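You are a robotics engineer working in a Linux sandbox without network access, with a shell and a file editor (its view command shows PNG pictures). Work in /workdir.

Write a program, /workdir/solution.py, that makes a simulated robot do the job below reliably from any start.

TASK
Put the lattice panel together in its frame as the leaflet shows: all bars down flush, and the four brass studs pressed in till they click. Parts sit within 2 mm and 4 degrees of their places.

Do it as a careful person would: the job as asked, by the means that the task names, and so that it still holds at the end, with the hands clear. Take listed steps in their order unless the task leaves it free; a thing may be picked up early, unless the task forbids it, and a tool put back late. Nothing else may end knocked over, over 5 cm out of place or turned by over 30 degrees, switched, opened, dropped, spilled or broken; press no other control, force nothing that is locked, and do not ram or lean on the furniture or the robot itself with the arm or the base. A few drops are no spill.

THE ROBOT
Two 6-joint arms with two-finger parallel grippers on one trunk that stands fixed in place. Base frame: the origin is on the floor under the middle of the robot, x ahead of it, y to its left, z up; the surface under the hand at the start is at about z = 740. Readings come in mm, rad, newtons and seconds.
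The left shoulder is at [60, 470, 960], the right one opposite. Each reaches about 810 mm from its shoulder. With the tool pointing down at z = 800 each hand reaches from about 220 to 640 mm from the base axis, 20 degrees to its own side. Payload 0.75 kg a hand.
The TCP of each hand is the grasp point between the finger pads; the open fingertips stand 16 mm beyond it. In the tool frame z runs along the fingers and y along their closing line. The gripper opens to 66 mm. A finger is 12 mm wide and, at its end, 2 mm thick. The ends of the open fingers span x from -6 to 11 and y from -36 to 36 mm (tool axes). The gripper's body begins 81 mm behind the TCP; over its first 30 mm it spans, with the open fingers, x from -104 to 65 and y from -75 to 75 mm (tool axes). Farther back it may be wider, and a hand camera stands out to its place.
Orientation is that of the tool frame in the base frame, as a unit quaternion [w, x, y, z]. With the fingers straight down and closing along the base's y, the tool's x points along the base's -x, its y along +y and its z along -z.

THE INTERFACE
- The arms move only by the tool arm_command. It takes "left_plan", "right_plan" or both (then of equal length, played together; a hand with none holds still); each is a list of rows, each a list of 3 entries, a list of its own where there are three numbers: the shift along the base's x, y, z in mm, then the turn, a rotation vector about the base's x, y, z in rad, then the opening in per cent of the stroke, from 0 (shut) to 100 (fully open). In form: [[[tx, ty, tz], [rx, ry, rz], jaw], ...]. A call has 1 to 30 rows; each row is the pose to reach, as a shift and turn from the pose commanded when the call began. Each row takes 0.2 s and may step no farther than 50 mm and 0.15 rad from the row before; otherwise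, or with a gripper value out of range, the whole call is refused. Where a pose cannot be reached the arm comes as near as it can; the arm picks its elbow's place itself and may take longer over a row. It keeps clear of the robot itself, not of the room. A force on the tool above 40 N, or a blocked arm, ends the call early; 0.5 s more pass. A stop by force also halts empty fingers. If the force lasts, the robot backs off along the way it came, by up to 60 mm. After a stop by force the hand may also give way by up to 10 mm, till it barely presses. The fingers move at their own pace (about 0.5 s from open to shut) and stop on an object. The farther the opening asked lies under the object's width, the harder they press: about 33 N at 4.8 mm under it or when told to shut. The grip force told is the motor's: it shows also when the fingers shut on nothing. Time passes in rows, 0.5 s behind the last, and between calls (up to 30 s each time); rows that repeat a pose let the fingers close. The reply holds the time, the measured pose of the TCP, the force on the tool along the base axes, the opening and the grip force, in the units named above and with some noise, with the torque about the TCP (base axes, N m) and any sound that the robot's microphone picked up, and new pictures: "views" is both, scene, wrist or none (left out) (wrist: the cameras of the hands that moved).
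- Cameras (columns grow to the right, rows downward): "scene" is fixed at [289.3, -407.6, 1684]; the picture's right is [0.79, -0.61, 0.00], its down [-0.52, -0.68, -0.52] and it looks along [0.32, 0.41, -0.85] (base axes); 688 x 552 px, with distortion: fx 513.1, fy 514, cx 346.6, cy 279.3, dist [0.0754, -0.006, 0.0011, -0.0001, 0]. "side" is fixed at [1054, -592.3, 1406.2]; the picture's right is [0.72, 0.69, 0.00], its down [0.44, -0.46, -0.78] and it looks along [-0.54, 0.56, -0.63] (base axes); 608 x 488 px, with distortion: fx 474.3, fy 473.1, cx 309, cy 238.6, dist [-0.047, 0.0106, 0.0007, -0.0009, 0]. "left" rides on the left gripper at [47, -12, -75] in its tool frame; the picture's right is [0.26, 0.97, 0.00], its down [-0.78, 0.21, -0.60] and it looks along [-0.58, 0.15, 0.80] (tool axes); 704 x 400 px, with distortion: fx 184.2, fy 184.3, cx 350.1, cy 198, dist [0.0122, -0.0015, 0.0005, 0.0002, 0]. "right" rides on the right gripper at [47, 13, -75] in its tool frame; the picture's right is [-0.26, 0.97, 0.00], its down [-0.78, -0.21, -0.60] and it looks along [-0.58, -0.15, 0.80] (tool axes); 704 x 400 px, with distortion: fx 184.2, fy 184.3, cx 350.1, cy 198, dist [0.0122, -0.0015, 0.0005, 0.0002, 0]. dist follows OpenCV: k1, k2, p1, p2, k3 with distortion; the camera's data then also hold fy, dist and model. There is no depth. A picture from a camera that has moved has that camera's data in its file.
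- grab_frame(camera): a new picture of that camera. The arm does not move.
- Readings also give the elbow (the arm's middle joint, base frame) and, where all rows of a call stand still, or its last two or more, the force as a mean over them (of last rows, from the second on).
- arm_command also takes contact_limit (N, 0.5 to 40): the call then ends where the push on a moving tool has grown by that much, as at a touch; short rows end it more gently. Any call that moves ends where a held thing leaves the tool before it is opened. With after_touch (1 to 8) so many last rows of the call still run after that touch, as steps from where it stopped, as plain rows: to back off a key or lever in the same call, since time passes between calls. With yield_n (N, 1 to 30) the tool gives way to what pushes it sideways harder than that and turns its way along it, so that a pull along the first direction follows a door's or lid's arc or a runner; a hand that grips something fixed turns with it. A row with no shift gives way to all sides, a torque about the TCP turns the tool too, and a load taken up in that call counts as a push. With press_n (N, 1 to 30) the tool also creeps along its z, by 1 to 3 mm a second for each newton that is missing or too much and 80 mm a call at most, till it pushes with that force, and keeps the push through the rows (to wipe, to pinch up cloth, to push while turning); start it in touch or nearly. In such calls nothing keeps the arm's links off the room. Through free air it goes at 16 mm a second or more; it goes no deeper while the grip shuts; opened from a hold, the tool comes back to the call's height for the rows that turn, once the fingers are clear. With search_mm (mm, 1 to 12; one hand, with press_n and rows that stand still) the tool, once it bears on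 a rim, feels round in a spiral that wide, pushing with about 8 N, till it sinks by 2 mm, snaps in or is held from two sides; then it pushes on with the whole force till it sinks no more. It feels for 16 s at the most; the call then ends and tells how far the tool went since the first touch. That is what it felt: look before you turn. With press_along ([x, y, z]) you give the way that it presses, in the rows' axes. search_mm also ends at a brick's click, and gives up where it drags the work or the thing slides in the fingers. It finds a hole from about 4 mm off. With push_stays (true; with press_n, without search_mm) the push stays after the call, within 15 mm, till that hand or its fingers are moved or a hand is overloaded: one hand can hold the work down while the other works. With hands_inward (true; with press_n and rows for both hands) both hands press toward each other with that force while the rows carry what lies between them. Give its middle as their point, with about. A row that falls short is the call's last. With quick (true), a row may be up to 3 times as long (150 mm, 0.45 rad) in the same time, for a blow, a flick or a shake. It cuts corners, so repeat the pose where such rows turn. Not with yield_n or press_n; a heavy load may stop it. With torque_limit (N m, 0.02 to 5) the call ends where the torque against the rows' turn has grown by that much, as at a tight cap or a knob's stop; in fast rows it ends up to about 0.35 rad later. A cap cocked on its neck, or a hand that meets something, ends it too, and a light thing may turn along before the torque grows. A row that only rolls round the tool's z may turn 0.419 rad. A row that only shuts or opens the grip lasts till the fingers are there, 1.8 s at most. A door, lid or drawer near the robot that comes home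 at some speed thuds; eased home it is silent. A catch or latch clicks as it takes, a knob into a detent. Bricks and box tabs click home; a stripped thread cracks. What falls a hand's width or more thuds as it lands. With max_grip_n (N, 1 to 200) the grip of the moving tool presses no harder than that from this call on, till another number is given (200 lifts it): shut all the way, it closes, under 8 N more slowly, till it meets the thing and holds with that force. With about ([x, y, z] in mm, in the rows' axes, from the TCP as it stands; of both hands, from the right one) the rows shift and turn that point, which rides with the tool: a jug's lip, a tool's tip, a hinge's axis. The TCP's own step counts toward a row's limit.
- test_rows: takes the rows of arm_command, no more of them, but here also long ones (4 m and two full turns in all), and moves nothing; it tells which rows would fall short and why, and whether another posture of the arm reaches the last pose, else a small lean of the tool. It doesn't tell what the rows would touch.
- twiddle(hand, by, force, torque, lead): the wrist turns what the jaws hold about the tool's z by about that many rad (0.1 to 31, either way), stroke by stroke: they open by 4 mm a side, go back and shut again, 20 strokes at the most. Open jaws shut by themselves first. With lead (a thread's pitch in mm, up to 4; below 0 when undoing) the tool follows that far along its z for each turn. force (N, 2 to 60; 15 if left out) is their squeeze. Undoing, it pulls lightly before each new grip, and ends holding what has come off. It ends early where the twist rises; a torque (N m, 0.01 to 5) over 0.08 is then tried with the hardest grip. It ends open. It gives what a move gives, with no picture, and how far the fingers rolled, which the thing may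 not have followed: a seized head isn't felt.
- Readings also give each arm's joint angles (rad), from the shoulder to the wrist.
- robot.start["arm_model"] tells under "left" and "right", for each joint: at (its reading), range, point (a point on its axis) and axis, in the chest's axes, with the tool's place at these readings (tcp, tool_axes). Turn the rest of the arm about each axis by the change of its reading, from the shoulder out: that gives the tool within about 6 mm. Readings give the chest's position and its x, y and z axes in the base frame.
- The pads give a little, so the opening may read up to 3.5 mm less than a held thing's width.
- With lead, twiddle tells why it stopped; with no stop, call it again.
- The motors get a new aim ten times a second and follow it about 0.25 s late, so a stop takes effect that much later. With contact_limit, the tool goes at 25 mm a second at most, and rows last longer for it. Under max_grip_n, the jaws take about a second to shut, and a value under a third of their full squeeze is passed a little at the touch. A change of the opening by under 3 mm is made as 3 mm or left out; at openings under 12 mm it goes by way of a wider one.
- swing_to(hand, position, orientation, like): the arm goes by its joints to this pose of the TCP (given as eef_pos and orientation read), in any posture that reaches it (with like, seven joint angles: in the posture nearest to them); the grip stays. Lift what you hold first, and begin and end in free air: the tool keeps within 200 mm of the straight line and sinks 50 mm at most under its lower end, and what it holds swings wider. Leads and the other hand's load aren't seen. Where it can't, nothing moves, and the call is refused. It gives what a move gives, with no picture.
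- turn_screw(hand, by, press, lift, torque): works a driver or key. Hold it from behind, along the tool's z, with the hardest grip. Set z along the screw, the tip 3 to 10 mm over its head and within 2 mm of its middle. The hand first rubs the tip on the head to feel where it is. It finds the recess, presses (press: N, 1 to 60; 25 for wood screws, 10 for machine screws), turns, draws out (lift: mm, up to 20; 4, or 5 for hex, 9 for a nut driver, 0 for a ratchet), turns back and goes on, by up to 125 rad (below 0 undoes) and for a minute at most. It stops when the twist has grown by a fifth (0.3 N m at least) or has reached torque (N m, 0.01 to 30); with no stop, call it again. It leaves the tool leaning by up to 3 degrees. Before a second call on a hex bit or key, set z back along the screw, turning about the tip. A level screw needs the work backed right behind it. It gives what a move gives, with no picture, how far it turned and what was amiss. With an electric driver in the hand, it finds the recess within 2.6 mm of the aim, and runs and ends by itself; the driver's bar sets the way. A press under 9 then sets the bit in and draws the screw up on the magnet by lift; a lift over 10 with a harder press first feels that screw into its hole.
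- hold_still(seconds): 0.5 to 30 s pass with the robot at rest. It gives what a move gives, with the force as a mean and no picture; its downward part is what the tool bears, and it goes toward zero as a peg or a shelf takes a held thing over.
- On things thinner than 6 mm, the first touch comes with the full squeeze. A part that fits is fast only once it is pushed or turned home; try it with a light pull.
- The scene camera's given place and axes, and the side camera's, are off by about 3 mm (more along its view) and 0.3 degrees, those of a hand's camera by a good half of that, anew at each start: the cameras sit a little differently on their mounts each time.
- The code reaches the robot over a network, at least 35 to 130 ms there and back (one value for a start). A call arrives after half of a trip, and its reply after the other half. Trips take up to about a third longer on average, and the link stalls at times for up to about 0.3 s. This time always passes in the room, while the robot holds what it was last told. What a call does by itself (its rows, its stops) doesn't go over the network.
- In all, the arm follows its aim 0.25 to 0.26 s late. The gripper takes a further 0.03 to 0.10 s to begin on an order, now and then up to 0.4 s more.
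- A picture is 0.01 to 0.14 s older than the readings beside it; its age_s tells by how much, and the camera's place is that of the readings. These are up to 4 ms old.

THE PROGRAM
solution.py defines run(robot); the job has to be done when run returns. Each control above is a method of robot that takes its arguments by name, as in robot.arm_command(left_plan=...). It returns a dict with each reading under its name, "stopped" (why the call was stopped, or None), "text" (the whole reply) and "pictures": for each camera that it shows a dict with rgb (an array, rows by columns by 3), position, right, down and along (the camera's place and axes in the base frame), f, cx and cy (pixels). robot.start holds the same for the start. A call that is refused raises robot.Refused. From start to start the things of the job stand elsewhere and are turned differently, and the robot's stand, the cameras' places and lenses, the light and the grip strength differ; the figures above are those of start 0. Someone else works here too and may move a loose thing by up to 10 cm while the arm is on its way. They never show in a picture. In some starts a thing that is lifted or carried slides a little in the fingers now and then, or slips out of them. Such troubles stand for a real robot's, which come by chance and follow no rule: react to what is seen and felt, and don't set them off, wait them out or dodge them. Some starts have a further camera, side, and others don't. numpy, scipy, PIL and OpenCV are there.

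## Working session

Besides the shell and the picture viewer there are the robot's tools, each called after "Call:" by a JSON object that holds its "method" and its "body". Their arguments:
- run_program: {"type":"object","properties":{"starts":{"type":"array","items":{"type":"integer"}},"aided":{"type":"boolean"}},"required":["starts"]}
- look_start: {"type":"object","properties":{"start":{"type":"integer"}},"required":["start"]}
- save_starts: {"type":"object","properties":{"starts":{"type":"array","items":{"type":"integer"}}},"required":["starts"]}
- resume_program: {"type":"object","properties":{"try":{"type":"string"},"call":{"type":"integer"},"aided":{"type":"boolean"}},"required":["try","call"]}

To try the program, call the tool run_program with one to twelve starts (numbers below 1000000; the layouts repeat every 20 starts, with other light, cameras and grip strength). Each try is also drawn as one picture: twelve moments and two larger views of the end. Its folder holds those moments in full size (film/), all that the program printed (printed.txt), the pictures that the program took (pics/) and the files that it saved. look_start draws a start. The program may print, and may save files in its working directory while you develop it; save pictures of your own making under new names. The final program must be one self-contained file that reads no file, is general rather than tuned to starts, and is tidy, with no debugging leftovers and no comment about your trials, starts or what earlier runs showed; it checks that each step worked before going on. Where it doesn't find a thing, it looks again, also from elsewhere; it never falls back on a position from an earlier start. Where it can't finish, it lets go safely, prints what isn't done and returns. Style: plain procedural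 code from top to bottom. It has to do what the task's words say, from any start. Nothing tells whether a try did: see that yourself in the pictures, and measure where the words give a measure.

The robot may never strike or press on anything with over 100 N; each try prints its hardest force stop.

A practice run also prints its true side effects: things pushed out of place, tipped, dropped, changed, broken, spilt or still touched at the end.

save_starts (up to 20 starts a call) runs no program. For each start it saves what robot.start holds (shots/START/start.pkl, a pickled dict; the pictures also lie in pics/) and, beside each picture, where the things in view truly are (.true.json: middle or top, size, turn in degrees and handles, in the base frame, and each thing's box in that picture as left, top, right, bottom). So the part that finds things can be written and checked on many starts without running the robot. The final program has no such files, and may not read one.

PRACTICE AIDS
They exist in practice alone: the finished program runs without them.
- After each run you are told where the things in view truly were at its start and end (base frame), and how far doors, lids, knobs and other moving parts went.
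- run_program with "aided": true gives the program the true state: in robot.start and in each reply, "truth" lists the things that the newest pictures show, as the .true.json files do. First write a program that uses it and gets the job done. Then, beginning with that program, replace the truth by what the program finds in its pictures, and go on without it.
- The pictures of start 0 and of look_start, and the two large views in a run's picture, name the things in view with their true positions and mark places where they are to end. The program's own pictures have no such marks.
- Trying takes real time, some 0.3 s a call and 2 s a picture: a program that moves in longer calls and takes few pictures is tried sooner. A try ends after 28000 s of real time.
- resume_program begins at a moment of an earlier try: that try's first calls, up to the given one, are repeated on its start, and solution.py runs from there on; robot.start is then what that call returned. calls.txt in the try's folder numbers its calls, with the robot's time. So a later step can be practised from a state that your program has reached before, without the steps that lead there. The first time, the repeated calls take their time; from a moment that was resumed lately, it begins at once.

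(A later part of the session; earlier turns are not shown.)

View /workdir/pics/a1.png

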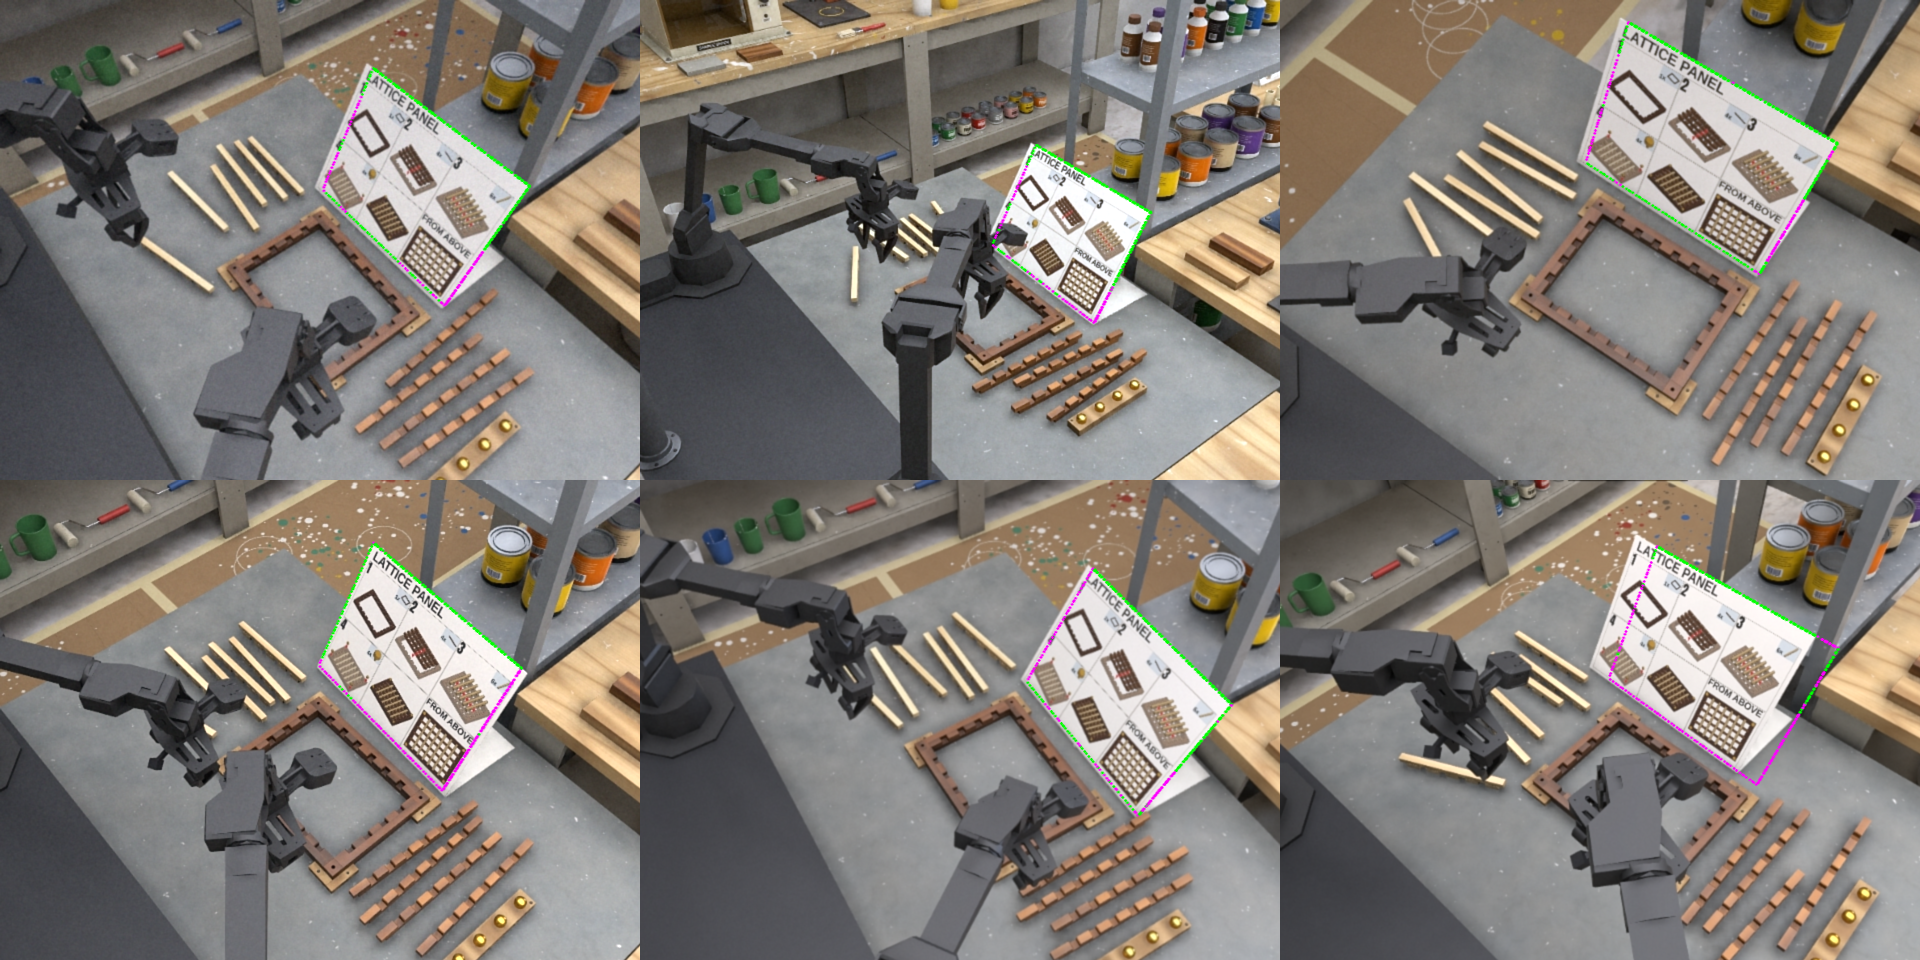

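```bash
cd /workdir; ls; wc -l src/*; cat src/00_head.py src/10_shapes.py src/20_vision.py
```

```text
an1.py
an10.py
an11.py
an12.py
an13.py
an14.py
an15.py
an16.py
an17.py
an2.py
an22.py
an23.py
an24.py
an25.py
an26.py
an27.py
an28.py
an29.py
an3.py
an30.py
an31.py
an4.py
an5.py
an6.py
an7.py
an8.py
an9.py
bak
crop.py
dev.py
devtail.py
e1.py
e2.py
e3.py
ed.py
exp1.py
exp10.py
exp11.py
exp12.py
exp13.py
exp2.py
exp20.py
exp21.py
exp22.py
exp23.py
exp23x.py
exp25.py
exp25x.py
exp3.py
exp4.py
exp5.py
exp6.py
exp7.py
exp8.py
exp9.py
kin.py
lib0.py
lib1.py
mk.sh
mont.py
ov.py
pics
runs
shots
solution.py
src
stair.npy
start0
summ.py
t1.py
t10.py
t11.py
t12.py
t13.py
t14.py
t15.py
t16.py
t17.py
t18.py
t19.py
t2.py
t20.py
t2b.sh
t3.py
t4.py
t5.py
t6.py
t7.py
t8.py
t9.py
tv.sh
   71 src/00_head.py
  104 src/10_shapes.py
  220 src/20_vision.py
  206 src/30_arms.py
   82 src/40_look.py
  242 src/50_plan.py
  221 src/55_find.py
  191 src/60_bars.py
  116 src/70_studs.py
   99 src/80_main.py
 1552 total
"""Assemble the lattice panel: long bars, short bars, then the four studs.

Lengths are in mm, angles in rad unless a name or comment says degrees. A pose is
a 4 x 4 matrix in the base frame.
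"""
from contextlib import suppress
from itertools import product

import cv2
import numpy as np
from scipy.spatial import ConvexHull
from scipy.spatial.transform import Rotation

HANDS = ("left", "right")
X, Y, UP = np.eye(3)


# ---------------------------------------------------------------- poses

def turn(vector):
    return Rotation.from_rotvec(vector).as_matrix()


def turn_vector(matrix):
    return Rotation.from_matrix(matrix).as_rotvec()


def pose_of(position, axes=np.eye(3)):
    pose = np.eye(4)
    pose[:3, :3], pose[:3, 3] = axes, position
    return pose


def flat_pose(x, y, z, yaw):
    return pose_of([x, y, z], turn(UP * yaw))


def inverse(pose):
    return pose_of(-pose[:3, :3].T @ pose[:3, 3], pose[:3, :3].T)


def apply(pose, points):
    return np.asarray(points, float) @ pose[:3, :3].T + pose[:3, 3]


def nudged(pose, step):
    """The pose shifted by step[:3] and turned about its own origin by step[3:]."""
    return pose_of(pose[:3, 3] + step[:3], turn(step[3:]) @ pose[:3, :3])


def turned_about(pose, point, vector):
    return pose_of(point, turn(vector)) @ pose_of(-point) @ pose


def raised(pose, height):
    return pose_of(pose[:3, 3] + UP * height, pose[:3, :3])


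def difference(goal, pose):
    """The step that nudges pose onto goal."""
    return np.r_[goal[:3, 3] - pose[:3, 3], turn_vector(goal[:3, :3] @ pose[:3, :3].T)]


def yaw_of(pose):
    return np.arctan2(pose[1, 0], pose[0, 0])


def length(vector):
    return float(np.linalg.norm(vector))


# ---------------------------------------------------------------- the parts

TABLE_Z = 740.0
PITCH = 42.0                    # from one bar of the lattice to the next
HEIGHT, WIDTH = 24.0, 14.0      # section of a bar
NOTCH, CHAMFER = 14.4, 1.5
RAIL, TENON = 26.0, 12.0
LONG_PLACES = PITCH * (np.arange(4) - 1.5)
SHORT_PLACES = PITCH * (np.arange(6) - 2.5)
INNER = np.array([140.0, 98.0])     # half the frame's opening
HEAD_RADIUS, HEAD_HEIGHT, PIN_RADIUS, PIN_LENGTH = 10.3, 14.0, 3.0, 14.0
STUD_TILT = 62.5                # degrees from upright of a stud that lies on its rim and its pin
PROUD = 2.0                     # how high a stud stands in its hole before it is pressed
HOLDER_HEIGHT, HOLDER_PLACES = 18.0, 52.0 * (np.arange(4) - 1.5)

# Brightness of an upturned face against the table's, and how far the colour leans to red.
LOOKS = {"table": (1.0, 0.0), "frame": (0.8, 0.3), "teak": (1.0, 0.38), "ash": (1.7, 0.2),
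         "brass": (1.0, 0.65), "pine": (1.2, 0.3)}


def block(xs, ys, zs):
    return np.array([[x, y, z] for x in xs for y in ys for z in zs], float)


def tooth(x0, x1, ys, root, tip, chamfers=(CHAMFER, CHAMFER)):
    """A block between two notches; the edges of its tip that face them are chamfered."""
    back = np.sign(root - tip)
    outline = [(x0, root), (x1, root), (x0, tip + back * chamfers[0]), (x0 + chamfers[0], tip),
               (x1, tip + back * chamfers[1]), (x1 - chamfers[1], tip)]
    return np.array([[x, y, z] for x, z in outline for y in ys], float)


def teeth(places, end, ys, root, tip, end_chamfer=0.0):
    starts, stops = np.r_[-end, places + NOTCH / 2], np.r_[places - NOTCH / 2, end]
    return [tooth(a, b, ys, root, tip, (end_chamfer if a == -end else CHAMFER, end_chamfer if b == end else CHAMFER))
            for a, b in zip(starts, stops)]


def lathe(outline, sides=20):
    angles = np.arange(sides) * 2 * np.pi / sides
    return np.array([[r * np.cos(a), r * np.sin(a), z] for r, z in outline for a in angles])


def shape_of(pieces, look, spacing=1.5):
    """A union of convex pieces: their planes for ray casting, and points along their edges."""
    planes, edges = [], []
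    for corners in pieces:
        hull = ConvexHull(corners)
        planes.append(np.unique(hull.equations.round(6), axis=0))
        for i, neighbours in enumerate(hull.neighbors):
            for k, j in enumerate(neighbours):
                n, m = hull.equations[i, :3], hull.equations[j, :3]
                if i < j and n @ m < 0.9999:
                    a, b = corners[np.delete(hull.simplices[i], k)]
                    count = max(1, int(length(b - a) / spacing))
                    edges += [np.r_[a + (b - a) * (s + 0.5) / count, (b - a) / length(b - a), n, m, length(b - a) / count]
                              for s in range(count)]
    most = max(len(p) for p in planes)
    edges = np.array(edges)
    return {"planes": np.array([np.resize(p, (most, 4)) for p in planes]), "look": look,
            "low": np.array([p.min(0) for p in pieces]), "high": np.array([p.max(0) for p in pieces]),
            "points": edges[:, :3], "tangents": edges[:, 3:6], "faces": edges[:, 6:12].reshape(-1, 2, 3),
            "spans": edges[:, 12], "lottery": np.arange(len(edges)) * 0.618034 % 1}


def frame_shape():
    """The frame's x runs along the long bars; its origin is at half its height."""
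    pieces, h = [], HEIGHT / 2
    for axis, places in ((0, SHORT_PLACES), (1, LONG_PLACES)):
        along, out = INNER[axis], INNER[1 - axis]
        ends = (-along - RAIL * (axis == 0), along + RAIL * (axis == 0))
        rail = [block(ends, (out + TENON + 0.3, out + RAIL), (-h, h)), block(ends, (out, out + TENON + 0.3), (-h, 0))]
        rail += teeth(places, ends[1], (out, out + TENON + 0.3), 0, h)
        for side in (1, -1):
            pieces += [(p * [1, side, 1])[:, [axis, 1 - axis, 2]] for p in rail]
    return shape_of(pieces, "frame")


def long_bar_shape():
    ys, h = (-WIDTH / 2, WIDTH / 2), HEIGHT / 2
    return shape_of([tooth(0.3 - INNER[0], INNER[0] - 0.3, ys, 0, -h)] + teeth(SHORT_PLACES, INNER[0] + TENON, ys, 0, h), "teak")


def short_bar_shape():
    ys, h, end = (-WIDTH / 2, WIDTH / 2), HEIGHT / 2, INNER[1] + TENON
    return shape_of([block((-end, end), ys, (0, h))] + teeth(LONG_PLACES, INNER[1] - 0.3, ys, 0, -h, CHAMFER), "ash")


def stud_shape():
    """The stud's origin is the middle of its head's underside."""
    head = lathe([(HEAD_RADIUS, 0)] + [(HEAD_RADIUS * r, HEAD_HEIGHT - 4.5 * r * r) for r in (1, 0.7, 0.25)])
    pin = lathe([(PIN_RADIUS, 0), (PIN_RADIUS, 2 - PIN_LENGTH), (PIN_RADIUS - 1, -PIN_LENGTH)])
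    return shape_of([head, pin], "brass", 0.8)


SHAPES = {"frame": frame_shape(), "long": long_bar_shape(), "short": short_bar_shape(), "stud": stud_shape(),
          "holder": shape_of([block((-100, 100), (-18, 18), (-HOLDER_HEIGHT, 0))], "pine")}

# One shut finger in the tool's axes: blade, knuckle and root.
FINGER = [np.vstack([block((-4, 7), (0, 2), (17,)), block((-23, 22), (6, 26), (-52,))]),
          lathe([(12, 6), (12, 26)], 12)[:, [0, 2, 1]] + [15, 0, -47],
          block((-22, 20), (6, 25), (-50, -68, -81))]


# ---------------------------------------------------------------- cameras and model fitting

def camera_of(picture):
    axes = np.array([picture["right"], picture["down"], picture["along"]], float).T
    rgb = cv2.GaussianBlur(picture["rgb"].astype(np.float32), (0, 0), 0.6)
    total = rgb.sum(2)
    grey = (np.ptp(rgb, axis=2) < 0.12 * total) & (total > 0.6 * np.percentile(total, 60)) & (rgb.max(2) < 245)
    table = np.median(rgb[grey], axis=0) if grey.sum() > 500 else np.full(3, 130.0)
    return {"pose": pose_of(picture["position"], Rotation.from_matrix(axes).as_matrix()),
            "focal": np.array([picture["f"], picture.get("fy", picture["f"])]),
            "centre": np.array([picture["cx"], picture["cy"]]), "dist": picture.get("dist", np.zeros(5)),
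            "image": (rgb / table).astype(np.float32), "glare": 235 / table, "hidden": np.zeros(rgb.shape[:2], bool)}


def project(camera, points):
    """Pixels of points that are given in the camera's own axes."""
    depth = np.maximum(points[..., 2], 1e-3)
    x, y = np.clip(points[..., 0] / depth, -2.6, 2.6), np.clip(points[..., 1] / depth, -2.6, 2.6)
    k1, k2, p1, p2, k3 = camera["dist"]
    r2 = x * x + y * y
    radial = 1 + r2 * (k1 + r2 * (k2 + r2 * k3))
    u = x * radial + 2 * p1 * x * y + p2 * (r2 + 2 * x * x)
    v = y * radial + p1 * (r2 + 2 * y * y) + 2 * p2 * x * y
    return np.stack([u, v], -1) * camera["focal"] + camera["centre"]


def in_view(camera, pixels):
    rows, columns = camera["hidden"].shape
    u, v = pixels[..., 0].round().astype(int), pixels[..., 1].round().astype(int)
    inside = (u > 2) & (u < columns - 3) & (v > 2) & (v < rows - 3)
    return inside & ~camera["hidden"][v.clip(0, rows - 1), u.clip(0, columns - 1)]


def hide(camera, points, margin):
    """Mark the outline of a convex thing as hiding what lies behind it."""
    points = apply(inverse(camera["pose"]), points)
    points = points[points[:, 2] > 3]
    if len(points) > 2:
        mask = np.zeros(camera["hidden"].shape, np.uint8)
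        outline = cv2.convexHull(project(camera, points).round().astype(np.int32))
        cv2.fillConvexPoly(mask, outline, 1)
        cv2.polylines(mask, [outline], True, 1, 2 * margin)
        camera["hidden"] |= mask > 0


def hide_fingers(camera, tool, opening):
    for piece in FINGER:
        for side in (1, -1):
            hide(camera, apply(tool, (piece + [0, opening / 2, 0]) * [1, side, 1]), 4)


def sample(image, pixels):
    pixels = pixels.astype(np.float32)
    return cv2.remap(image, pixels[..., 0], pixels[..., 1], cv2.INTER_LINEAR, borderMode=cv2.BORDER_REPLICATE)


def tone(rgb):
    """Log brightness and (weighted) redness of colours that are relative to the table's."""
    redness = (rgb[..., 0] - rgb[..., 2]) / (rgb[..., 0] + rgb[..., 2] + 0.08)
    return np.stack([np.log(rgb.mean(-1) + 0.04), 2.5 * redness], -1)


def cast(origin, rays, things):
    """For each ray: how far it gets, the thing it meets (-1: the table) and that face's normal."""
    far = np.where(rays[:, 2] < -1e-6, (TABLE_Z - origin[2]) / np.minimum(rays[:, 2], -1e-6), 1e6)
    met, normals = np.full(len(rays), -1), np.tile(UP, (len(rays), 1))
    for index, thing in enumerate(things):
        shape, axes = SHAPES[thing["kind"]], thing["pose"][:3, :3]
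        start, way = apply(inverse(thing["pose"]), origin), rays @ axes + 1e-9
        a, b = (shape["low"].min(0) - start) / way, (shape["high"].max(0) - start) / way
        near = np.flatnonzero(np.minimum(a, b).max(1).clip(0) < np.maximum(a, b).min(1))
        a, b = (shape["low"] - start) / way[near, None], (shape["high"] - start) / way[near, None]
        ray, piece = np.nonzero(np.minimum(a, b).max(2).clip(0) < np.maximum(a, b).min(2))
        ray, planes = near[ray], shape["planes"][piece]
        slope = np.einsum("nkj,nj->nk", planes[..., :3], way[ray]) + 1e-12
        crossing = -(planes[..., :3] @ start + planes[..., 3]) / slope
        entries = np.where(slope < 0, crossing, -np.inf)
        entry = entries.max(1)
        hit = np.flatnonzero((entry > 0) & (entry < np.where(slope > 0, crossing, np.inf).min(1)) & (entry < far[ray]))
        hit = hit[np.argsort(-entry[hit])]
        far[ray[hit]], met[ray[hit]] = entry[hit], index
        normals[ray[hit]] = planes[hit, entries[hit].argmax(1), :3] @ axes.T
    return far, met, normals


def expected_tone(things, met, normals):
    looks = np.array([LOOKS[SHAPES[t["kind"]]["look"]] for t in things] + [LOOKS["table"]])[met]
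    shade = np.where(looks[:, 1] > 0.6, 0.9, 0.42 + 0.58 * normals[:, 2].clip(0) ** 1.5)
    return np.stack([np.log(looks[:, 0] * shade + 0.04), 2.5 * looks[:, 1]], -1)


def edge_points(camera, things, gap=4.0):
    """Points on the edges that the camera should see, with the change of tone across each."""
    eye, to_camera = camera["pose"][:3, 3], inverse(camera["pose"])
    found = [np.zeros((0, 9))]
    for index, thing in enumerate(things):
        if thing.get("unsure") or thing.get("backdrop"):
            continue
        shape, placed = SHAPES[thing["kind"]], to_camera @ thing["pose"]
        points = apply(placed, shape["points"])
        facing = np.einsum("nkj,nj->nk", shape["faces"] @ placed[:3, :3].T, points) < 0
        crease = (shape["faces"][:, 0] * shape["faces"][:, 1]).sum(1) < 0.8
        keep = np.flatnonzero((points[:, 2] > 12) & ((facing[:, 0] != facing[:, 1]) | (facing[:, 0] & crease)))
        pixels = project(camera, points[keep])
        along = project(camera, points[keep] + 0.1 * shape["tangents"][keep] @ placed[:3, :3].T) - pixels
        size = np.linalg.norm(along, axis=1) + 1e-9
        ok = in_view(camera, pixels) & (shape["lottery"][keep] * gap < 10 * size * shape["spans"][keep])
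        found.append(np.c_[np.full(len(keep), index), shape["points"][keep], points[keep], along[:, ::-1] * [-1, 1] / size[:, None]][ok])
    found = np.vstack(found)
    owner, points, across = found[:, 0].astype(int), found[:, 4:7], found[:, 7:9]
    aside = np.c_[across / camera["focal"], np.zeros(len(found))] * points[:, 2:]
    rays = np.vstack([points, points - aside, points + aside]) @ camera["pose"][:3, :3].T
    far, met, normals = cast(eye, rays, things)
    tones = expected_tone(things, met, normals).reshape(3, -1, 2)
    step, met = tones[2] - tones[1], met.reshape(3, -1)
    unsure = np.array([bool(t.get("unsure")) for t in things] + [False])
    ok = (far[:len(found)] > 1 - 0.4 / np.linalg.norm(points, axis=1)) & (np.linalg.norm(step, axis=1) > 0.25)
    ok &= ((met[1] == owner) | (met[2] == owner)) & ~unsure[met[1]] & ~unsure[met[2]]
    return {"owner": owner[ok], "local": found[ok, 1:4], "across": across[ok], "step": step[ok], "tones": tones[1:, ok]}


def edge_profiles(camera, edges, pixels, reach):
    """How well each pixel across each edge point looks like that edge, and where its steepest spot is."""
    offsets = np.arange(-reach - 3, reach + 4)
    across = edges["across"][:, None]
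    line = pixels[:, None] + offsets[None, :, None] * across
    rgb = sum(sample(camera["image"], line + k * across[..., ::-1] * [-1, 1]) for k in (-1, 0, 1)) / 3
    slope = np.linalg.norm(rgb[:, 2:] - rgb[:, :-2], axis=2)
    before, here, after = slope[:, 1:-3], slope[:, 2:-2], slope[:, 3:-1]
    tones = tone(rgb)
    change = (tones[:, 5:-1] + tones[:, 4:-2] - tones[:, 2:-4] - tones[:, 1:-5]) / 2
    size = np.linalg.norm(change, axis=2) + 1e-6
    wanted = np.linalg.norm(edges["step"], axis=1)[:, None]
    agreement = np.einsum("nsj,nj->ns", change, edges["step"]) / size / wanted
    score = ((agreement - 0.3) / 0.5).clip(0, 1) * (size / (0.45 * wanted)).clip(0, 1) ** 2
    score *= (here >= before) & (here > after) & in_view(camera, line[:, 3:-3])
    exact = offsets[3:-3] + 0.5 * (after - before) / np.maximum(2 * here - before - after, 1e-6)
    return score, exact


def edge_pixels(camera, things, edges):
    poses = np.array([t["pose"] for t in things])[edges["owner"]]
    arms = np.einsum("nij,nj->ni", poses[:, :3, :3], edges["local"])
    points = apply(inverse(camera["pose"]), arms + poses[:, :3, 3])
    return project(camera, points), points, arms


def fit(camera, things, spread, reaches=(14, 10, 7, 5, 3, 2, 2)):
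    """Move the camera and the things till their edges lie on the picture's.

    spread is a 6 x k matrix whose columns are the likely errors of the camera's pose; a thing's own
    "spread" is the same for it. Each thing gets "seen" (edge points in view) and "match" (the share
    of them that the picture bears out).
    """
    movers = [camera] + things
    bases = [spread] + [t.get("spread", np.zeros((6, 0))) for t in things]
    first = np.cumsum([0] + [b.shape[1] for b in bases])
    state, stiffness = np.zeros(first[-1]), np.eye(first[-1])
    for reach in reaches:
        edges = edge_points(camera, things, 4.0 if reach < 6 else 7.0)
        owner = edges["owner"]
        if len(owner) == 0:
            break
        start = edge_pixels(camera, things, edges)[0]
        score, exact = edge_profiles(camera, edges, start, reach + 1)
        for width in np.array([0.7, 0.5, 0.35, 0.3]) * reach:
            pixels, points, arms = edge_pixels(camera, things, edges)
            misses = exact - ((pixels - start) * edges["across"]).sum(1)[:, None]
            weights = score * np.exp(-0.5 * (misses / width) ** 2)
            rows, best = np.arange(len(owner)), weights.argmax(1)
            miss, weight = misses[rows, best], weights[rows, best] / (2.0 * width) ** 2
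            pull = edges["across"] * camera["focal"] / points[:, 2:]
            pull = np.c_[pull, -(pull * points[:, :2]).sum(1) / points[:, 2]] @ camera["pose"][:3, :3].T
            rays = points @ camera["pose"][:3, :3].T
            jacobian = np.zeros((len(owner), first[-1]))
            jacobian[:, :first[1]] = -np.c_[pull, np.cross(rays, pull)] @ spread
            for index in range(len(things)):
                mine = owner == index
                jacobian[mine, first[index + 1]:first[index + 2]] = np.c_[pull[mine], np.cross(arms[mine], pull[mine])] @ bases[index + 1]
            stiffness = jacobian.T @ (jacobian * weight[:, None]) + np.eye(first[-1])
            change = np.linalg.solve(stiffness, jacobian.T @ (weight * miss) - state)
            state += change
            for mover, basis, a, b in zip(movers, bases, first, first[1:]):
                mover["pose"] = nudged(mover["pose"], basis @ change[a:b])
    covariance = np.linalg.inv(stiffness)
    good = np.zeros(0, bool) if len(owner) == 0 else (np.abs(miss) < 1.0) & (score[rows, best] > 0.3)
    for index, (mover, basis, a, b) in enumerate(zip(movers, bases, first, first[1:])):
        mine = (owner == index - 1) if index else np.ones(len(owner), bool)
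        mover["seen"], mover["match"] = int(mine.sum()), good[mine].sum() / max(mine.sum(), 1)
        mover["doubt"] = basis @ covariance[a:b, a:b] @ basis.T


def best_steps(camera, things, mover, spread, count=3):
    """Nudges of the camera or of one thing, out of many within the spread, that suit the picture best."""
    edges = edge_points(camera, things, 6.0)
    mine = np.flatnonzero([mover is camera or mover is things[i] for i in edges["owner"]])
    if len(mine) < 8:
        return [np.zeros(6)]
    edges = {key: edges[key][mine[::1 + len(mine) // 260]] for key in ("owner", "local", "across", "step")}
    _, points, arms = edge_pixels(camera, things, edges)
    axes, dice = camera["pose"][:3, :3], np.random.default_rng(0)
    levers = points @ axes.T if mover is camera else arms
    tones, wanted = tone(camera["image"]), edges["step"] / (edges["step"] ** 2).sum(1)[:, None]
    tries = dice.normal(size=(2400, spread.shape[1]))
    for blur, scatter in ((2.5, 0.3), (2.0, 0.15), (1.3, 0.07), (1.0, 0.0)):
        steps = tries @ spread.T * (-1 if mover is camera else 1)
        moved = points + (steps[:, None, :3] + np.cross(steps[:, None, 3:], levers)) @ axes
        pixels, soft = project(camera, moved), cv2.GaussianBlur(tones, (0, 0), blur)
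        change = sample(soft, pixels + 1.3 * blur * edges["across"]) - sample(soft, pixels - 1.3 * blur * edges["across"])
        scores = np.where(in_view(camera, pixels), (change * wanted).sum(2).clip(-0.2, 0.6), 0.1).mean(1)
        tries = tries[np.argsort(0.002 * (tries ** 2).sum(1) - scores)]
        if scatter:
            tries = np.repeat(tries[:50], 20, axis=0) + scatter * dice.normal(size=(1000, spread.shape[1]))
    chosen = [tries[0]]
    for candidate in tries[:500]:
        if len(chosen) < count and min(length(candidate - c) for c in chosen) > 0.8:
            chosen.append(candidate)
    return [spread @ c for c in chosen]
```

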